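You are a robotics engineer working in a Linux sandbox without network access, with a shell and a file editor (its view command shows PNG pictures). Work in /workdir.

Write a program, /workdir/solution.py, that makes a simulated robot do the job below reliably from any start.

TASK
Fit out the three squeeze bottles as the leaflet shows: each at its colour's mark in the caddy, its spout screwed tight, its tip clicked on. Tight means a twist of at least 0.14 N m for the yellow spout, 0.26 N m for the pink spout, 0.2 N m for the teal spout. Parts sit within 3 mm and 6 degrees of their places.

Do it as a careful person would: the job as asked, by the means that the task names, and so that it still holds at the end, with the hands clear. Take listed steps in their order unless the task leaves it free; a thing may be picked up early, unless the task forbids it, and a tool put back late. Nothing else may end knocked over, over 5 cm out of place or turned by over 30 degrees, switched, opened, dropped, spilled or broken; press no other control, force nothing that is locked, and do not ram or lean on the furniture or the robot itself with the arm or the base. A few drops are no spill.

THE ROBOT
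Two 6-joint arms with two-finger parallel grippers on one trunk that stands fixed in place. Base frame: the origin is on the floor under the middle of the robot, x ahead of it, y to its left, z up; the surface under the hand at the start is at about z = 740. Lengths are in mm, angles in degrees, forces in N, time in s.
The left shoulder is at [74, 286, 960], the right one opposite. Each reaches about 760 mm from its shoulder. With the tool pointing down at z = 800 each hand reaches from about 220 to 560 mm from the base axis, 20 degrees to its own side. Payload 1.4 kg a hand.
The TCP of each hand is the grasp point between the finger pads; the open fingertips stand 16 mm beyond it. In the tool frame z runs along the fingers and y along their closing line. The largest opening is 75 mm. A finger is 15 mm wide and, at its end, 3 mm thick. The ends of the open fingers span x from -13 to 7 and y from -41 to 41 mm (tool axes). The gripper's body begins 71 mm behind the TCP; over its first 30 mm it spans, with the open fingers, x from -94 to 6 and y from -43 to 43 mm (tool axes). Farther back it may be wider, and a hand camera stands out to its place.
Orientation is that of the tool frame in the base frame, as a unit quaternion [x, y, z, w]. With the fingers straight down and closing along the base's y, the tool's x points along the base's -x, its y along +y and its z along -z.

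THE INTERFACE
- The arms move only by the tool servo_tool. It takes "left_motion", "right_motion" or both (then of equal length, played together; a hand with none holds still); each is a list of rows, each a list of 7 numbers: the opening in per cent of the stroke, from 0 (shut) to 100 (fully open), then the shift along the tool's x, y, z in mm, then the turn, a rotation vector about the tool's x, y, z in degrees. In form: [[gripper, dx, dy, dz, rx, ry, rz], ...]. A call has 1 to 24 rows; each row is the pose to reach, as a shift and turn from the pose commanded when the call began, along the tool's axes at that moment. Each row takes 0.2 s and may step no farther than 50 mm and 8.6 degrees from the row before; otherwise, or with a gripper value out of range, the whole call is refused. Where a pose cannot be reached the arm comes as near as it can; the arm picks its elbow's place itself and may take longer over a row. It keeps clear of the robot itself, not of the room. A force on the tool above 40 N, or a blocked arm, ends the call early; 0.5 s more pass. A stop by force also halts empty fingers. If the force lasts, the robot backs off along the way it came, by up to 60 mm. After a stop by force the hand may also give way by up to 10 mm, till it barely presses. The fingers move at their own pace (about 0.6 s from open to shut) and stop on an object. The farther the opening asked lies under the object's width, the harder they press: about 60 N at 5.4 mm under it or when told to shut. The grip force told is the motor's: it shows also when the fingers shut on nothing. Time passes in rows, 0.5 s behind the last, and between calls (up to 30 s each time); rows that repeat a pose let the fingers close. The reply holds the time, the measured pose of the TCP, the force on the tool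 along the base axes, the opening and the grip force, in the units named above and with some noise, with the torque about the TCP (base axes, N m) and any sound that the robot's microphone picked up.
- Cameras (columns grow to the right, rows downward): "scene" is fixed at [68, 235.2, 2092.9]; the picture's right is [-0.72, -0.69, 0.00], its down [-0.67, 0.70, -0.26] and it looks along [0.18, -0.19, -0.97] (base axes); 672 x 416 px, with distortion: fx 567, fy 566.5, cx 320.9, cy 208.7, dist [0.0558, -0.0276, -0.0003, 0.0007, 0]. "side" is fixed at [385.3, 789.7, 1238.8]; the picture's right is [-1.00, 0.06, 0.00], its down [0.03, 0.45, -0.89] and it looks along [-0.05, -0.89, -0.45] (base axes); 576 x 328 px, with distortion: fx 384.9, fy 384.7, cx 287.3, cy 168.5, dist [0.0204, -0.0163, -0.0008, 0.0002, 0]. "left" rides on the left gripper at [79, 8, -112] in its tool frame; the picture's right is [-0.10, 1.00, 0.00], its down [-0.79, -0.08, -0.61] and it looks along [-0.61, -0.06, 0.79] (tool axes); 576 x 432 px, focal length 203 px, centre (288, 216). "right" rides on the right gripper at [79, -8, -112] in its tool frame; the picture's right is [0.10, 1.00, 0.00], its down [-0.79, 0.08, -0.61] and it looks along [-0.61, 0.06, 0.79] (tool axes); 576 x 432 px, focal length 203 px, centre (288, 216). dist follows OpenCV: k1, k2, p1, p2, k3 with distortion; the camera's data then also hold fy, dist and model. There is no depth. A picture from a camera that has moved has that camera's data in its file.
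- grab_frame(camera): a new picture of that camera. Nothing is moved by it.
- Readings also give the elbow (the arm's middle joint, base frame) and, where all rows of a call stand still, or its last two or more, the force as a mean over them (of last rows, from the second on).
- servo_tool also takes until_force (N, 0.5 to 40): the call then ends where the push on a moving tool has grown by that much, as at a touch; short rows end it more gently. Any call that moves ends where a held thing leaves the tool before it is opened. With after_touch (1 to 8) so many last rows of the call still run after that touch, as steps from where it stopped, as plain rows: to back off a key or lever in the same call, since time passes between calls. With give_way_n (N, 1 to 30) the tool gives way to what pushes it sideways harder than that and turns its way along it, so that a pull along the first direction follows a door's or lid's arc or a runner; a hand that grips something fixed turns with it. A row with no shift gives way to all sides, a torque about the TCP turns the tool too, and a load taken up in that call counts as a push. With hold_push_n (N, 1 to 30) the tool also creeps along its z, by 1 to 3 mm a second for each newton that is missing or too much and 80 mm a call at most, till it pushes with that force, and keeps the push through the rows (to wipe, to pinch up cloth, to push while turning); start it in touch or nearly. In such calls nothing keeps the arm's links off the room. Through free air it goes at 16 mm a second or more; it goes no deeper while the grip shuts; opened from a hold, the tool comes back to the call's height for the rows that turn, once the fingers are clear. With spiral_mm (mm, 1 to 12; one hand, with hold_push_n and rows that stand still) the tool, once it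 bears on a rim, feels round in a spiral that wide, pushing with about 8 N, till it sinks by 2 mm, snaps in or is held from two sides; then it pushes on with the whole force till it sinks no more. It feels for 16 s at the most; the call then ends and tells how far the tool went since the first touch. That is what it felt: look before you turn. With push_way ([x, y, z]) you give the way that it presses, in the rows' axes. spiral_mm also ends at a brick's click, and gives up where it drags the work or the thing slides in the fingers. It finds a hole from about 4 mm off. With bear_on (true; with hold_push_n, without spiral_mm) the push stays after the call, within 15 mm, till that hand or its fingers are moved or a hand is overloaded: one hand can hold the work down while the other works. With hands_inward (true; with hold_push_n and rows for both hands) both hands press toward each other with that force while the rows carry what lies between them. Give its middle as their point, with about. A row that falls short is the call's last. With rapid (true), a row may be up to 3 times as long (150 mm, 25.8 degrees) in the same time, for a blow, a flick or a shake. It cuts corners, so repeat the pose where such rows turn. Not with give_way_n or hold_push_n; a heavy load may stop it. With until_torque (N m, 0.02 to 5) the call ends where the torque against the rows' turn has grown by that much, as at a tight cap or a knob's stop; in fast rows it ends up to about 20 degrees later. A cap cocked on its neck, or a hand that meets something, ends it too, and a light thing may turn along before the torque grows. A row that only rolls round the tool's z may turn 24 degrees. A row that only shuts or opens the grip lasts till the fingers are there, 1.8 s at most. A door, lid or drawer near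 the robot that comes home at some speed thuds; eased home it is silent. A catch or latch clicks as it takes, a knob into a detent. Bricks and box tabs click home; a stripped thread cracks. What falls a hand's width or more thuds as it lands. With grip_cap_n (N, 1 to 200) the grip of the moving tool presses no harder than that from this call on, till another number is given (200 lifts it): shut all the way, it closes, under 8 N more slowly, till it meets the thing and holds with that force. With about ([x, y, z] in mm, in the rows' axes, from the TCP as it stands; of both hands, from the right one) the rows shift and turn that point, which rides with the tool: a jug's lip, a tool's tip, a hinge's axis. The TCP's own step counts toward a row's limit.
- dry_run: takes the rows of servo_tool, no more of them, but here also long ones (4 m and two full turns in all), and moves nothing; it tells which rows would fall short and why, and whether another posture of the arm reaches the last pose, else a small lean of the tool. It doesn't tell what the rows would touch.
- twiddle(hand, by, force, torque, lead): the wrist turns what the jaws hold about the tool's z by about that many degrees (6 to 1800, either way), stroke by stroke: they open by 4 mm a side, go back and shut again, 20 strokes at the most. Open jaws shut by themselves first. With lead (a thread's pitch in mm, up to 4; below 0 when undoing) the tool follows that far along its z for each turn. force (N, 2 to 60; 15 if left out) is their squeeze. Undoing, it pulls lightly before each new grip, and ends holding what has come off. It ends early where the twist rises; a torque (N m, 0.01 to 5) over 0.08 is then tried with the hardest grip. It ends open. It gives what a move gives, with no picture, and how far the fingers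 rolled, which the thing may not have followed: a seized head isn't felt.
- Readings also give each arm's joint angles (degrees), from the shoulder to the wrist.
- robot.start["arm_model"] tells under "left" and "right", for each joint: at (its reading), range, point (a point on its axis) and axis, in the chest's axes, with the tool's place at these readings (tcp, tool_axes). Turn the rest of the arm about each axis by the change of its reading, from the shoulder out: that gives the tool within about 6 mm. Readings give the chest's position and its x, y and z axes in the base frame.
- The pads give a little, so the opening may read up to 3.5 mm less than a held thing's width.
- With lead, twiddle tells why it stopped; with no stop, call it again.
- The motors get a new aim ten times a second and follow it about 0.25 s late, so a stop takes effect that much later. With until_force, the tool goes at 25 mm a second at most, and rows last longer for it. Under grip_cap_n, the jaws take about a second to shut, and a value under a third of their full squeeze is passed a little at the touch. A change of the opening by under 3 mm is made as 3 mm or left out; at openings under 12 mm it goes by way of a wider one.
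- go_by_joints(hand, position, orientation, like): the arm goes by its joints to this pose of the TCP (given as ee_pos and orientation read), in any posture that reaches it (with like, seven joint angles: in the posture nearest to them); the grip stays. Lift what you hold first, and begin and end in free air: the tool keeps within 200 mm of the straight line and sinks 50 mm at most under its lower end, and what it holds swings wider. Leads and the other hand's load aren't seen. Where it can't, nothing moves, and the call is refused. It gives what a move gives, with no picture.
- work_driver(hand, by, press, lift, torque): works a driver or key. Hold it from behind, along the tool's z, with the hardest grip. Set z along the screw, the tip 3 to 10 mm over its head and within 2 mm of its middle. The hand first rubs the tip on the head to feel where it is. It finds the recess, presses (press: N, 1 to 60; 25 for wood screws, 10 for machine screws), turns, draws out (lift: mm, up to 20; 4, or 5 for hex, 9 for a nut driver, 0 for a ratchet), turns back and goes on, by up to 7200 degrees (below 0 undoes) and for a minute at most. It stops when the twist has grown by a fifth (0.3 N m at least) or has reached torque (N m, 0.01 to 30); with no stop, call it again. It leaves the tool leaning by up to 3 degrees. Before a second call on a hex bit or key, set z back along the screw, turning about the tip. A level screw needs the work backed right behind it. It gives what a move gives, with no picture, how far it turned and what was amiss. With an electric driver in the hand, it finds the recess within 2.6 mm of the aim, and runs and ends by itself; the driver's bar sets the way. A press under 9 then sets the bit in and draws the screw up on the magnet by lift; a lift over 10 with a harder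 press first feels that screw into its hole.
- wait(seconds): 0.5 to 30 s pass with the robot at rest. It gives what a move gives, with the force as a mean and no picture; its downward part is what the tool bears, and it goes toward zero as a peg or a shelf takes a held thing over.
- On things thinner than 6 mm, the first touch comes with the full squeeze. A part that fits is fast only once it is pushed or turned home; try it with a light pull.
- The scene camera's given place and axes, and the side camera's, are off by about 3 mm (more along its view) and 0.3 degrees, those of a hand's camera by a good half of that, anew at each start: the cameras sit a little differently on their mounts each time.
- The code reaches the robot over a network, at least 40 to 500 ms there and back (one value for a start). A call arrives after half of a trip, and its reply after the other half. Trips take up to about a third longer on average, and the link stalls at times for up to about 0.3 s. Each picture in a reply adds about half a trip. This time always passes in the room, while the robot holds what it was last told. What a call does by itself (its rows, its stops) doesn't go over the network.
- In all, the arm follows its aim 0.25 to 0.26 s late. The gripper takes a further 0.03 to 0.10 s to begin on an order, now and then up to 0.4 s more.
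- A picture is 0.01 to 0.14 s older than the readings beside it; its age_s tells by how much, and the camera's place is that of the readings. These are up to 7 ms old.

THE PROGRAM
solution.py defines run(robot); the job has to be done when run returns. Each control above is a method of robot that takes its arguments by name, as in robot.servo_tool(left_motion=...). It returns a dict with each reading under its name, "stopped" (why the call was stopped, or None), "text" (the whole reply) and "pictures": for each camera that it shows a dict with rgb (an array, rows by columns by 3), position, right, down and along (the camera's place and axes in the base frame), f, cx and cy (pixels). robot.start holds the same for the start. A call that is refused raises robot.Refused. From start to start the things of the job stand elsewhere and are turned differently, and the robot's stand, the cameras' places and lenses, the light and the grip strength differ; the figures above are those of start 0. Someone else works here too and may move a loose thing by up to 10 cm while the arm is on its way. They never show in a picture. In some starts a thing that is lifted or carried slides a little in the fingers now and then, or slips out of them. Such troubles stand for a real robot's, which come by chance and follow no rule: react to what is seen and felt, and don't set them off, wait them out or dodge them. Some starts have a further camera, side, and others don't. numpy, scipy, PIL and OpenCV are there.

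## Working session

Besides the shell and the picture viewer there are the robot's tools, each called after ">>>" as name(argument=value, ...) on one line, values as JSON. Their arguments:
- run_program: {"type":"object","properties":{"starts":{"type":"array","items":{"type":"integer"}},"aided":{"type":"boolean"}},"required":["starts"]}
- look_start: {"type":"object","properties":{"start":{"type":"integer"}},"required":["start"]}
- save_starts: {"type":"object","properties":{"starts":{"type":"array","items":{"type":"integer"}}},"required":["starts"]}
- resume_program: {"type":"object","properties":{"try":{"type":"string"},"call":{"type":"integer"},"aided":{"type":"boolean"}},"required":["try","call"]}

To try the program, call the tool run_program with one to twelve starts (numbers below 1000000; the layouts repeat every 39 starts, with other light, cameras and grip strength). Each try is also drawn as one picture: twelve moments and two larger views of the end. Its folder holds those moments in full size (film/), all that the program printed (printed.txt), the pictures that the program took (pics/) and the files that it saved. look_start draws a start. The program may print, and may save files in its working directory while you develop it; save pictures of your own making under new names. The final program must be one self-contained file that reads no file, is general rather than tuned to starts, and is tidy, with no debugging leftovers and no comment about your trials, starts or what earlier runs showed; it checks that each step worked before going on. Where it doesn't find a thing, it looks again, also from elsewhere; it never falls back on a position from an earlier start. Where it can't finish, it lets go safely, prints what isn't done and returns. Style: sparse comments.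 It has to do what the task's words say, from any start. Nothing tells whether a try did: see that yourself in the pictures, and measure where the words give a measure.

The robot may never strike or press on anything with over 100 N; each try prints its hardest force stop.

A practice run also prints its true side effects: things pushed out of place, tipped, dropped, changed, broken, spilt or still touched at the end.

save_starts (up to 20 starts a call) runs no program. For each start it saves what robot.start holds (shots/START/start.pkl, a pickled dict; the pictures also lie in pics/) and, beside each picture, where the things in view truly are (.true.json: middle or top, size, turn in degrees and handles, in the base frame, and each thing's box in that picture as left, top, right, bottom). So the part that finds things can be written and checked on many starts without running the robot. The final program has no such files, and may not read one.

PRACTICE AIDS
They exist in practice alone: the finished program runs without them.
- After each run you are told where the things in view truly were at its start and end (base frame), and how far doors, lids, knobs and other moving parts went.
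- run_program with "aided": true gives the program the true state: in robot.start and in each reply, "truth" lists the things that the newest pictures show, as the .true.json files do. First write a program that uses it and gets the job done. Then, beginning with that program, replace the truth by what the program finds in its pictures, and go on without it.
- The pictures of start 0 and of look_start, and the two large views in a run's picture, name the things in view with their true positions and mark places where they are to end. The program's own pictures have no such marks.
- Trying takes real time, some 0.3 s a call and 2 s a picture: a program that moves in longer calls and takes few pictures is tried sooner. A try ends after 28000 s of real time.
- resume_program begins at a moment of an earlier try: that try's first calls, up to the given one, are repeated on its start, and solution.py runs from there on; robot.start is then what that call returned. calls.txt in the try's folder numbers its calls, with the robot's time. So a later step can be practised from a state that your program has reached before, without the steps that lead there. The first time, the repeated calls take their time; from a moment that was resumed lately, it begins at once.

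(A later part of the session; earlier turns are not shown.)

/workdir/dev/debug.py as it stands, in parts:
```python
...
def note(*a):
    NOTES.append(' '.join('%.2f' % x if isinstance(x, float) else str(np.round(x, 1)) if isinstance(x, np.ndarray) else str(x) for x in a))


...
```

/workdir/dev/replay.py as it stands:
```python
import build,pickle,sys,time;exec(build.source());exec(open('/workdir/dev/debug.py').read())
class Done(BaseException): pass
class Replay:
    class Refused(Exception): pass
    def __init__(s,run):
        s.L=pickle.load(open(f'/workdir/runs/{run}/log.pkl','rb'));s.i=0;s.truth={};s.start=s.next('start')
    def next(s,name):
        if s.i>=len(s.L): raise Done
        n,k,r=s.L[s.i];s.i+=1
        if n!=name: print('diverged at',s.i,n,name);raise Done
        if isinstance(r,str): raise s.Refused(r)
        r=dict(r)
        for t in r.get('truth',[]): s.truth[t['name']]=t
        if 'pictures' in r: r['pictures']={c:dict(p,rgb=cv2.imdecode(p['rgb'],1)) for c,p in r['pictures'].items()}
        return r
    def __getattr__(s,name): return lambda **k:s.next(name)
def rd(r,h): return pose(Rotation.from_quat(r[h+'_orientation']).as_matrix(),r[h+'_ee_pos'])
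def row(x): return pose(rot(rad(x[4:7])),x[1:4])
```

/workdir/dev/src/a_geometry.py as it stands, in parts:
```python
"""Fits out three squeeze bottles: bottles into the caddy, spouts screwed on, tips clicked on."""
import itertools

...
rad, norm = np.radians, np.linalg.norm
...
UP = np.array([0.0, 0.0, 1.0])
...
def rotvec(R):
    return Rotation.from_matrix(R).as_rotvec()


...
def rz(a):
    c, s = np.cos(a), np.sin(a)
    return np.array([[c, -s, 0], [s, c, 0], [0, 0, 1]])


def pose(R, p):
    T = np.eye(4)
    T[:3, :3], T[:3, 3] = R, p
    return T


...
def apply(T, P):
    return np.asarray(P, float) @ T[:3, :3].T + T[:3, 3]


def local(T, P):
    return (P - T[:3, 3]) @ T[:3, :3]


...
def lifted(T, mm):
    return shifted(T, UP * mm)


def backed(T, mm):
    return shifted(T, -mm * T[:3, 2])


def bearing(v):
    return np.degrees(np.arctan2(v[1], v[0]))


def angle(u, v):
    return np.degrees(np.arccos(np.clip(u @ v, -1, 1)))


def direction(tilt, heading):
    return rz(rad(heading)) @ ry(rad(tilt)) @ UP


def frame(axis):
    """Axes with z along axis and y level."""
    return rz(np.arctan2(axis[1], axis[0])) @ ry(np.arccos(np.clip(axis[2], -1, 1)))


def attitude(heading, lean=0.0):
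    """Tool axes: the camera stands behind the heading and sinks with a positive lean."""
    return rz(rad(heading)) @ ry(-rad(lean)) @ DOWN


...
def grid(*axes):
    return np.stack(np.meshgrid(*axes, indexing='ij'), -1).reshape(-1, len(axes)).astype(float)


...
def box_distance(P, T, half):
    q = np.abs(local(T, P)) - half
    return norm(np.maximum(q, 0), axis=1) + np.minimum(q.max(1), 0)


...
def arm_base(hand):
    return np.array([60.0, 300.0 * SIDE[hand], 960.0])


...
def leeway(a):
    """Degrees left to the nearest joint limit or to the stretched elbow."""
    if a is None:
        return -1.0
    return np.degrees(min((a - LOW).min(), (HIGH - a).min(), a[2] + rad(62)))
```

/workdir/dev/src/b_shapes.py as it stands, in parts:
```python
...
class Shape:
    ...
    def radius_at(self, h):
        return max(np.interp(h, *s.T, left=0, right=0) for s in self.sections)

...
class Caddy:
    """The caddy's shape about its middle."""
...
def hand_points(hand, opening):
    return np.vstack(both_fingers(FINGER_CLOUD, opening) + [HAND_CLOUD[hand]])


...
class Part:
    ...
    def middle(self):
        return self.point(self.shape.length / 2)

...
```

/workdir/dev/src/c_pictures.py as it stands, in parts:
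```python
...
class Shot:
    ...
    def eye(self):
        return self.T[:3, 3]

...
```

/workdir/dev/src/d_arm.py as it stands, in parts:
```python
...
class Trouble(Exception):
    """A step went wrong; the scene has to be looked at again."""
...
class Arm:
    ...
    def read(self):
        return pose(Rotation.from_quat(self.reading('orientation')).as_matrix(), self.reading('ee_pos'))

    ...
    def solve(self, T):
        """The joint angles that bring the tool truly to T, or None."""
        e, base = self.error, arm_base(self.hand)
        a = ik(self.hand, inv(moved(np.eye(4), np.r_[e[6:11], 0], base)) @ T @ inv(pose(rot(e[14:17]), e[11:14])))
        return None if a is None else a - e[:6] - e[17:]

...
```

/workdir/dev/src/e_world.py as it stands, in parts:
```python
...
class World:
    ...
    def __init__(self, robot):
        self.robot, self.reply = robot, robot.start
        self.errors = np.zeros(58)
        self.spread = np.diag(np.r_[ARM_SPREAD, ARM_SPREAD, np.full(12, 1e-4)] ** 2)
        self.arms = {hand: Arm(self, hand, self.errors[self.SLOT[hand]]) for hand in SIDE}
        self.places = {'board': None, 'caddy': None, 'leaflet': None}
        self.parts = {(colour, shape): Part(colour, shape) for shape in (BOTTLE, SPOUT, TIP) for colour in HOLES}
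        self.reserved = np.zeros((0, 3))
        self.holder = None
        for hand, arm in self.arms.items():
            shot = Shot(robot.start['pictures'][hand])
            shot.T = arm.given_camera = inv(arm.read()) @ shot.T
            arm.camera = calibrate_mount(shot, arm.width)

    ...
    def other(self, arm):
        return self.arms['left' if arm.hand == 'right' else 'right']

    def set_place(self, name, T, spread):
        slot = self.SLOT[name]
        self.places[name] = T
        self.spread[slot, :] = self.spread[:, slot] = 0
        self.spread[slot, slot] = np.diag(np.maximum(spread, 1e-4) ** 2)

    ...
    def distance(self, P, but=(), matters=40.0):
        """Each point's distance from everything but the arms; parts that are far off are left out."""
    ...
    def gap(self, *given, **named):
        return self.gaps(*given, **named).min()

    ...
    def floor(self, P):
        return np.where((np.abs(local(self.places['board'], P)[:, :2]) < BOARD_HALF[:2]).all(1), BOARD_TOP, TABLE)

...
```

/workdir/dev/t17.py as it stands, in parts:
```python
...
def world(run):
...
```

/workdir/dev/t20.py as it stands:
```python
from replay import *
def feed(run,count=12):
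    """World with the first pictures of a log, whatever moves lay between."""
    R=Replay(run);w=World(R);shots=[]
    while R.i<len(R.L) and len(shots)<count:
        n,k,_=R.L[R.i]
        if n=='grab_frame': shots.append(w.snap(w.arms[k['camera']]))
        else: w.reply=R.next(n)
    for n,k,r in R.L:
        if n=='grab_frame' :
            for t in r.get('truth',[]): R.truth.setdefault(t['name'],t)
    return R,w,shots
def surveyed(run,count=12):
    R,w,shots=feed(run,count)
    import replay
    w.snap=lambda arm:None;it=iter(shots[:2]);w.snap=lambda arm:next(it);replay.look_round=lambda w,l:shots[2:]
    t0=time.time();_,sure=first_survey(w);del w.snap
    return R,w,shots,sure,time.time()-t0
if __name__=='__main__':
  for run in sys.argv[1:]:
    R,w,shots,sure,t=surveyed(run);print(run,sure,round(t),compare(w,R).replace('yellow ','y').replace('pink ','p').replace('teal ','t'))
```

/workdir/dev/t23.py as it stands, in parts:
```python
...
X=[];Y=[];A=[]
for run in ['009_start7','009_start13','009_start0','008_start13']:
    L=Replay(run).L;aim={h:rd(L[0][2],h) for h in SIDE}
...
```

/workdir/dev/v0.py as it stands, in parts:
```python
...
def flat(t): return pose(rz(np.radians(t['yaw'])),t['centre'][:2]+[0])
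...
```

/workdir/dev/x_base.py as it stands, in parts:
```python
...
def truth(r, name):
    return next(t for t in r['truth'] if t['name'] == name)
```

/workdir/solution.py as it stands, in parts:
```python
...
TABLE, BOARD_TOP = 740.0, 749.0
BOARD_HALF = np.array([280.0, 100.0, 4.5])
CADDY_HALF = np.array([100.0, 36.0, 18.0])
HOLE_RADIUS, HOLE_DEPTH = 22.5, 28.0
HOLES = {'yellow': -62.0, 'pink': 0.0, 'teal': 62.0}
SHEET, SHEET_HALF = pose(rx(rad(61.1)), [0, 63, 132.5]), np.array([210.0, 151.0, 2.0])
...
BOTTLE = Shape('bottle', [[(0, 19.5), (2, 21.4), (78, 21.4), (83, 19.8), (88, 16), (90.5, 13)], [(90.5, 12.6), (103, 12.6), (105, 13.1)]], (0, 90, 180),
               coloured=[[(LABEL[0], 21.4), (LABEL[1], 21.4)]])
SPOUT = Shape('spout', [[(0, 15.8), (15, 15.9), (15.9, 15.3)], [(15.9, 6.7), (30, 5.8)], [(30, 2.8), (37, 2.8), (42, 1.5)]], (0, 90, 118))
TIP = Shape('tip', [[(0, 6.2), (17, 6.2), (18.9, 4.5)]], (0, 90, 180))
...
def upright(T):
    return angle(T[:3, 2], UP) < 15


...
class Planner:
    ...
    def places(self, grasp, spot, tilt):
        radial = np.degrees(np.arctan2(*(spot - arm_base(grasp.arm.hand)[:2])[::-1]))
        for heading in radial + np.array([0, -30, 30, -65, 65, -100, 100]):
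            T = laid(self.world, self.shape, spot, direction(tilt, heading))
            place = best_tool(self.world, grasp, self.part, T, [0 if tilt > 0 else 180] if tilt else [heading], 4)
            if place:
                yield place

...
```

```bash
cd /workdir/dev/src; cat > h_plan.py <<'E'


# ---------------------------------------------------------------- planning grasps

# grips: a height on the part's axis, with that point's x and z in the tool's axes
# leans: the tool's leans at which the part may be put in its place
# releases: for each tilt at which it is left to rest, the tilts from which it comes there by itself
# seat: how high it first sits on the part under it; entry: how far it goes in till then
Handling = collections.namedtuple('Handling', 'grips squeeze approach leans releases seat entry')
HANDLING = {
    BOTTLE: Handling([(66, 0, 4)], 25, 58, range(-70, 61, 10), {0: (0,), 90: (90,)}, None, HOLE_DEPTH),
    SPOUT: Handling([(9, 0, 8.5), (10, 0, 11.5)], 35, 48, range(-80, 31, 8), {0: (0, 12, 24), 118: (118, 104, 90)}, 96.5, 8.5),
    TIP: Handling([(12, 0, 8), (12, 0, 11), (12, 2.5, 12.5), (12, -2.5, 12.5)], 30, 32, range(-88, 31, 8),
                  {0: (0,), 90: (90, 105, 120)}, 32.0, 10.0),
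}
ROOM = 4.0
HAND_CORNERS = np.array([[-92.0, 0, -51], [98, 0, -109]])
Move = collections.namedtuple('Move', 'cost grasp pick place')


class Grasp:
    """A way to hold a part; lean is the tool's lean when the part is upright."""

    def __init__(self, arm, shape, lean, grip):
        self.arm, self.shape, self.lean, self.height = arm, shape, lean, grip[0]
        self.point = np.array([grip[1], 0.0, grip[2]])
        self.on_part = pose(attitude(0, lean), UP * self.height) @ pose(np.eye(3), -self.point)
        self.width = 2 * shape.radius_at(self.height)

    def tool(self, T, spin):
        return T @ pose(rz(rad(spin)), [0, 0, 0]) @ self.on_part


def room_at(world, arm, tools, but, opening, spare=2.0, beside=None):
    """The least room around an arm at these poses; below zero where it does not reach one."""
    angles = [arm.solve(T) for T in tools]
    if min(map(leeway, angles)) < spare or np.ptp(angles, axis=0).max() > 1:
        return -1.0
    return min(world.gap(arm, a, but, opening, beside=beside) for a in angles)


def best_tool(world, grasp, part, T, spins, clear, rise=25.0, spare=4.0):
    """The cost and the tool's pose of the best way to have a grasp on a part at T, or None.

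    The open fingers stand clear by so many millimetres a side, and the part can rise by so many."""
    arm, options = grasp.arm, []
    for spin in spins:
        tool = grasp.tool(T, spin)
        a = arm.solve(tool) if apply(tool, HAND_CORNERS)[:, 2].min() > TABLE + ROOM else None
        if leeway(a) > spare:
            options.append((10 / leeway(a) + (abs(a[4]) + abs(a[5])) / 4 + (angle(-tool[:3, 2], UP) / 60) ** 2, a, tool))
    best, opening = None, grasp.width + 2 * clear
    for cost, a, tool in sorted(options, key=lambda o: o[0]):
        if best and cost >= best[0]:
            break
        others = backed(tool, HANDLING[grasp.shape].approach), lifted(tool, rise)
        if world.gap(arm, a, (part,), opening) > ROOM and room_at(world, arm, others, (part,), opening) > ROOM:
            cost += 4 / max(world.gap(arm, a, (part, 'floor'), opening + 8), 2) + max(grasp.point[2] - 8, 0) / 12
            if not best or cost < best[0]:
                best = cost, tool
    return best


def on_end(T):
    return abs(T[2, 2]) > 0.966


def laid(world, shape, spot, axis):
    """The pose of a part that is set down with its middle over the spot."""
    T = pose(frame(axis), np.r_[spot, 0] - axis * shape.length / 2)
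    return lifted(T, world.floor(np.r_[spot, 0][None])[0] - apply(T, shape.cloud)[:, 2].min())


def seat_of(world, part):
    """Where a part sits once it is put in its place, before it is screwed or pushed home."""
    if part.shape is BOTTLE:
        return world.places['caddy'] @ pose(np.eye(3), [HOLES[part.colour], 0, CADDY_HALF[2] - HOLE_DEPTH])
    return lifted(world.under(part).T, HANDLING[part.shape].seat)


def free_spots(world, part, hands, count):
    """Level places with room around them, first those near the part and handy for these hands."""
    radius = np.hypot(part.shape.length / 2, part.shape.radius)
    spots = grid(np.arange(220, 620, 15), np.arange(-450, 451, 15), [TABLE + 5])
    beyond = np.abs(local(world.places['board'], spots)[:, :2]) - BOARD_HALF[:2]
    behind = (spots[:, 0] > world.places['board'][0, 3]) & (beyond[:, 1] > 0)
    spots = spots[(np.abs(beyond.max(1)) > radius + 8) & ~behind]
    things = [apply(other.T, other.shape.cloud[::3]) for other in world.parts.values() if other is not part and other.T is not None]
    P = np.vstack([*things, world.reserved, apply(world.places['caddy'], Caddy.cloud)])
    room = np.array([(norm(P[:, :2] - spot[:2], axis=1) - (P[:, 2] - BOARD_TOP).clip(0) / 4).min() for spot in spots])
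    room = np.minimum(room, box_distance(spots, world.places['leaflet'] @ SHEET, SHEET_HALF) - 20) - radius
    spots, room = spots[room > 8, :2], room[room > 8]
    cost = norm(spots - part.middle[:2], axis=1) / 300 + 30 / np.minimum(room, 80)
    for hand in hands:
        cost += ((norm(spots - arm_base(hand)[:2], axis=1) - 350) / 150) ** 2
    chosen = []
    for spot in spots[np.argsort(cost)]:
        if len(chosen) < count and all(norm(spot - other) > 45 for other in chosen):
            chosen.append(spot)
    return chosen


class Planner:
    """Finds moves for a loose part: straight to its place, or to a rest from which it can be gripped anew."""

    def __init__(self, world, part):
        self.world, self.part, self.shape, self.how = world, part, part.shape, HANDLING[part.shape]

    def pick(self, grasp, T):
        spins = range(0, 360, 15) if on_end(T) else (0, 180, -12, 12, 168, 192)
        return best_tool(self.world, grasp, self.part, pose(frame(T[:3, 2]), T[:3, 3]), spins, 5)

    def picks(self):
        """The grasps by which the part can be taken as it lies, each with its cost and the tool's pose."""
        tilt = self.part.tilt
        leans = sorted(np.arange(-48, 61, 12 if on_end(self.part.T) else 6), key=abs)
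        for lean, sign, grip, arm in itertools.product(leans, (1, -1), self.how.grips, self.world.arms.values()):
            if sign > 0 or not on_end(self.part.T):
                grasp = Grasp(arm, self.shape, (lean + sign * tilt + 180) % 360 - 180, grip)
                pick = self.pick(grasp, self.part.T)
                if pick:
                    yield Move(pick[0], grasp, pick[1], None)

    def finals(self):
        """The grasps by which the part can be put in its place."""
        seat, found = seat_of(self.world, self.part), []
        for arm, lean, grip in itertools.product(self.world.arms.values(), self.how.leans, self.how.grips):
            grasp = Grasp(arm, self.shape, lean, grip)
            place = best_tool(self.world, grasp, self.part, seat, range(0, 360, 10), 4, self.how.entry + 16, 6.0)
            if place:
                found.append(Move(place[0] + max(lean, 0) / 30, grasp, None, place[1]))
        return sorted(found, key=lambda move: move.cost)

    def direct(self, finals, T):
        best = None
        for move in finals:
            pick = (not best or move.cost + 0.5 < best.cost) and self.pick(move.grasp, T)
            if pick and (not best or move.cost + pick[0] < best.cost):
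                best = move._replace(cost=move.cost + pick[0], pick=pick[1])
        return best

    def transfer(self, picks, spot, rest, heading):
        """The best move that leaves the part resting at a spot, or None."""
        best = None
        for tilt in self.how.releases[rest]:
            headings = range(0, 360, 30) if tilt != rest == 0 else [heading]
            for T in [laid(self.world, self.shape, spot, direction(tilt, h)) for h in headings]:
                for move in picks:
                    cost = move.cost + abs(tilt - rest) / 20
                    if best and cost + 0.7 > best.cost:
                        break
                    place = best_tool(self.world, move.grasp, self.part, T, (0, 180) if tilt else range(0, 360, 20), 4)
                    if place and (not best or cost + place[0] < best.cost):
                        best = move._replace(cost=cost + place[0], place=place[1])
        return best

    def detour(self, picks, finals=()):
        """A move to a free spot; with finals, to one from which the part can go on to its place."""
        found = []
        hands = [moves[0].grasp.arm.hand for moves in (picks, finals) if moves]
        for rank, spot in enumerate(free_spots(self.world, self.part, hands, 16) if picks else ()):
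            for rest in self.how.releases:
                options = []
                for heading in range(0, 360, 30) if rest else [0]:
                    T = laid(self.world, self.shape, spot, direction(rest, heading))
                    onward = self.direct(finals, T) if finals else Move(0.0, None, None, None)
                    if onward:
                        options.append((onward.cost + rank / 8 + (rest > 0 and self.shape is not TIP), heading))
                for cost, heading in sorted(options):
                    move = self.transfer(picks, spot, rest, heading)
                    if move:
                        found.append(move._replace(cost=move.cost + cost))
                        break
            if len(found) > 2:
                break
        return min(found, key=lambda move: move.cost, default=None)

    def aside(self):
        return self.detour(sorted(self.picks(), key=lambda move: move.cost))

    def next_move(self):
        """The next move, or None, and whether it ends at the part's place."""
        finals = self.finals()
        move = self.direct(finals, self.part.T)
        if move or not finals:
            return move, True
        return self.detour(sorted(self.picks(), key=lambda move: move.cost), finals), False
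E
cat > i_station.py <<'E'


# ---------------------------------------------------------------- planning the work at the caddy

SPOUT_HOME, TIP_HOME = 92.0, 30.0
TURNING_GRIP, TURNING_OPENING = (10, 0, 9), 46.0
HOLDS, HOLD_OPENING, HOLD_APPROACH = [(-62, (58, 0, 10)), (-70, (68, 0, 10))], 56.0, 45.0
CADDY_OPENING, CADDY_PAD, CADDY_LIFT = 38.0, np.array([-2.0, 0, 10]), 32.0
Stroke = collections.namedtuple('Stroke', 'cost grasp start span')
Pairing = collections.namedtuple('Pairing', 'cost grasp heading stroke')


def plumb(part):
    return pose(np.eye(3), part.T[:3, 3])


def best_stroke(world, arm, spout, beside=None):
    """The headings through which a hand can best turn a spout clockwise, or None."""
    best = None
    for lean in (0, 8, 16, 26, 36):
        if best and lean / 20 + 60 / 110 > best.cost:
            break
        grasp = Grasp(arm, SPOUT, lean, TURNING_GRIP)
        radial = bearing(spout.T[:3, 3] - arm_base(arm.hand))
        headings = radial + np.arange(110, -111, -10)
        tools = [grasp.tool(plumb(spout), heading) for heading in headings]
        rooms = [room_at(world, arm, (T, backed(T, HANDLING[SPOUT].approach)), (spout, world.under(spout)),
                         TURNING_OPENING, 3.0, beside) for T in tools]
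        for first, last in itertools.combinations(range(len(tools)), 2):
            room, span = min(rooms[first:last + 1]), headings[first] - headings[last]
            if room > ROOM and 20 <= span <= 110:
                cost = lean / 20 + 60 / span + 12 / min(room, 30) + abs(first + last - len(tools)) / 200
                if not best or cost < best.cost:
                    best = Stroke(cost, grasp, headings[first], span)
    return best


def best_pairing(world, colour):
    """How one hand can best hold a bottle while the other turns its spout, or None."""
    bottle, options = world.parts[colour, BOTTLE], []
    for arm in world.arms.values():
        holds = []
        for (lean, grip), heading in itertools.product(HOLDS, range(0, 360, 5)):
            grasp = Grasp(arm, BOTTLE, lean, grip)
            T = grasp.tool(plumb(bottle), heading)
            room = room_at(world, arm, (T, backed(T, HOLD_APPROACH)), (bottle,), HOLD_OPENING, 4.0)
            if room > ROOM - 1:
                holds.append((8 / min(room, 16) + 5 / leeway(arm.solve(T)), grasp, heading, arm.solve(T)))
        tried = []
        for cost, grasp, heading, a in sorted(holds, key=lambda hold: hold[0]):
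            if len(tried) < 4 and all(abs(heading - other) > 10 for other in tried):
                tried.append(heading)
                stroke = best_stroke(world, world.other(arm), world.parts[colour, SPOUT], (a, 2 * BOTTLE.radius))
                if stroke:
                    options.append(Pairing(cost + stroke.cost, grasp, heading, stroke))
    return min(options, key=lambda pairing: pairing.cost, default=None)


def imagined(world, C):
    """The scene with the caddy at C and the bottles and spouts in it, without the tips."""
    scene = copy.copy(world)
    scene.places = dict(world.places, caddy=C)
    scene.parts = {key: Part(*key) for key in world.parts}
    for colour in HOLES:
        bottle = scene.parts[colour, BOTTLE]
        bottle.T = seat_of(scene, bottle)
        scene.parts[colour, SPOUT].T = lifted(bottle.T, SPOUT_HOME)
    return scene


def steadiness(world, C):
    """How far inside the caddy's footing its outer holes would lie; below zero where it would not stand flat."""
    beyond = lambda P: (np.abs(local(world.places['board'], apply(C, P))[:, :2]) - BOARD_HALF[:2]).max(1)
    if C[2, 3] < (TABLE + BOARD_TOP) / 2 + CADDY_HALF[2]:
        return beyond(Caddy.cloud).min() + 12 if beyond(Caddy.cloud).min() > 0 else -1.0
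    return -beyond(np.outer(list(HOLES.values()), [1, 0, 0])).max()


class Station:
    """A place for the caddy at which both hands can work on every bottle."""

    def __init__(self, world, C):
        self.C, self.scene = C, imagined(world, C)
        self.cost, self.swept = 0.0, []
        for colour in HOLES:
            pairing = best_pairing(self.scene, colour)
            if not pairing:
                self.cost = np.inf
                break
            self.cost += pairing.cost / len(HOLES)
            T = pairing.grasp.tool(plumb(self.scene.parts[colour, BOTTLE]), pairing.heading)
            P = np.vstack([apply(backed(T, mm), hand_points(pairing.grasp.arm.hand, HOLD_OPENING)) for mm in (0, HOLD_APPROACH)])
            self.swept.append(P[P[:, 2] < C[2, 3] + 20])

    def reserved(self):
        P = np.vstack(self.swept)
        P[:, 2] = BOARD_TOP
        return np.vstack([P] + [apply(part.T, part.shape.cloud[::3]) for part in self.scene.parts.values() if part.T is not None]
                         + [apply(self.C, Caddy.cloud)])

    def in_the_way(self, part):
        """Tells whether a loose part lies where the caddy or the holding hand will be, or could not be taken there."""
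        if box_distance(apply(part.T, part.shape.cloud), self.C, CADDY_HALF + UP * 20).min() < 10:
            return True
        if part.shape is TIP and part.shape.distance(local(part.T, np.vstack(self.swept))).min() < 8:
            return True
        return len(list(itertools.islice(Planner(self.scene, part).picks(), 3))) < 3


def caddy_grasps():
    """Tool poses in the caddy's axes: one finger in the middle hole, the other outside it or in the next one."""
    top = CADDY_HALF[2] - 6
    wall, web = (CADDY_HALF[1] + HOLE_RADIUS) / 2 - 1.5, HOLES['teal'] / 2
    for side, flip, lean in itertools.product((1, -1), (0, 180), (0, 12, 24, 36)):
        for point, heading in (([0, side * wall, top], flip), ([side * web, 0, top], flip + 90)):
            yield lean, pose(attitude(heading, lean), point) @ pose(np.eye(3), -CADDY_PAD)


def best_carry(world, C, but=()):
    """The cost, arm, grasp and end pose of the best way to carry the caddy to C, either way round; or None."""
    options = []
    for arm, (lean, G) in itertools.product(world.arms.values(), caddy_grasps()):
        start = world.places['caddy']
        for end in (C, C @ pose(rz(np.pi), [0, 0, 0])):
            tools = start @ G, end @ G
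            room = min(room_at(world, arm, (T, backed(T, 35), lifted(T, CADDY_LIFT + 8)), ('caddy', *but), CADDY_OPENING, 4.0)
                       for T in tools)
            if room > ROOM + 2:
                turn = norm(rotvec(end[:3, :3] @ start[:3, :3].T))
                options.append((lean / 24 + 12 / room + turn / 2 + sum(10 / leeway(arm.solve(T)) for T in tools), arm, G, end))
    return min(options, key=lambda o: o[0], default=None)


def choose_station(world):
    """The caddy's place as it is if that will do, else one where its row runs toward the gap between the arms."""
    now, candidates = world.places['caddy'], []
    if angle(now[:3, 2], UP) < 2 and steadiness(world, now) > 10:
        station = Station(world, now)
        if station.cost < 7:
            return station
    clouds = [apply(part.T, part.shape.cloud[::3]) for part in world.loose()]
    for side, x, y, slant in itertools.product((1, -1), range(290, 490, 10), range(-20, 101, 15), (15, 22, 30)):
        for foot in (TABLE, BOARD_TOP):
            C = pose(rz(rad(side * slant)), [x, side * y, foot + CADDY_HALF[2]])
            footing = steadiness(world, C)
            if footing > 14 and box_distance(apply(C, Caddy.cloud), world.places['leaflet'] @ SHEET, SHEET_HALF).min() > 20:
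                crowd = sum(np.interp(box_distance(P, C, CADDY_HALF).min(), [10, 25, 60], [1, 0.5, 0]) for P in clouds)
                handy = ((x - 370) / 70) ** 2 + ((y - 45) / 60) ** 2 + ((slant - 22) / 15) ** 2
                candidates.append((crowd + handy + 25 / min(footing, 30) + norm(C[:2, 3] - now[:2, 3]) / 200, C))
    tried, found = [], []
    for cost, C in sorted(candidates, key=lambda c: c[0]):
        if len(found) == 3 or len(tried) == 12:
            break
        if all(norm(C[:2, 3] - other[:2, 3]) + 2 * angle(C[:3, 0], other[:3, 0]) > 28 for other in tried):
            tried.append(C)
            station = Station(world, C)
            covered = [part for part in world.loose() if box_distance(part.middle[None], C, CADDY_HALF)[0] < 25]
            carry = station.cost < np.inf and best_carry(world, C, covered)
            note('station', C[:2, 3], bearing(C[:3, 0]), cost, station.cost, carry and carry[0])
            if carry:
                found.append((cost + station.cost + carry[0] / 2, station))
    if not found:
        raise Trouble('no place for the caddy lets both hands work')
    return min(found, key=lambda f: f[0])[1]
E
git mv 2>/dev/null; mv i_handle.py ../i_handle_old.py; sed -i 's/^import itertools/import collections\nimport copy\nimport itertools/' a_geometry.py; head -12 a_geometry.py
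python - <<'E'
import re
p='/workdir/dev/src/e_world.py';s=open(p).read()
s=s.replace("""        self.holder = None
""","""        self.station = None
""")
s=s.replace("""    def set_place(self""","""    def under(self, part):
        return self.parts[part.colour, BOTTLE if part.shape is SPOUT else SPOUT]

    def loose(self):
        return [part for part in self.parts.values() if part.T is not None and part.on_caddy is None]

    def set_place(self""")
open(p,'w').write(s)
E
cd ..; python - <<'E'
from t20 import *
import replay
replay.look_round=None
for run in ['007_start3','007_start7','008_start13']:
    R,w,shots,sure,t=surveyed(run)
    for p in w.parts.values():
        t=R.truth.get(str(p).replace('bottle','squeeze bottle'))
        if p.T is not None and 20<p.tilt<160: print(run,p,round(bearing(p.axis)),round(p.tilt),'true',t['yaw'],t['tilt'],[k for k in t if k not in('name','centre','yaw','tilt','size')])
E
```

```text
"""Fits out three squeeze bottles: bottles into the caddy, spouts screwed on, tips clicked on."""
import collections
import copy
import itertools

import cv2
import numpy as np
from scipy.spatial.transform import Rotation

rad, norm = np.radians, np.linalg.norm

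# ---------------------------------------------------------------- geometry
007_start3 pink bottle 1 58 true -18.0 57 ['foot_top_z']
007_start3 pink spout 83 118 true 52.0 118 ['foot_top_z']
007_start3 yellow spout 60 90 true -30.0 90 ['foot_top_z']
007_start3 teal spout 87 90 true -3.0 90 ['foot_top_z']
007_start3 pink tip -96 90 true -6.0 90 ['foot_top_z']
007_start3 yellow tip 129 90 true -137.0 88 ['foot_top_z']
007_start3 teal tip 48 48 true -153.0 127 ['foot_top_z']
007_start7 pink spout 129 90 true 39.0 90 ['foot_top_z']
007_start7 yellow spout 50 90 true 141.0 90 ['foot_top_z']
007_start7 teal spout -70 90 true 20.0 90 ['foot_top_z']
007_start7 yellow tip -27 90 true 75.0 90 ['foot_top_z']
007_start7 teal tip 120 92 true 31.0 90 ['foot_top_z']
008_start13 yellow bottle -2 90 true -90.0 90 ['foot_top_z']
008_start13 pink spout 93 90 true 93.0 90 ['foot_top_z']
008_start13 yellow spout 35 118 true 92.0 118 ['foot_top_z']
008_start13 teal spout 122 90 true 122.0 90 ['foot_top_z']
008_start13 pink tip 1 90 true 137.0 90 ['foot_top_z']
008_start13 yellow tip -154 90 true -55.0 90 ['foot_top_z']
008_start13 teal tip 31 90 true -64.0 90 ['foot_top_z']
```

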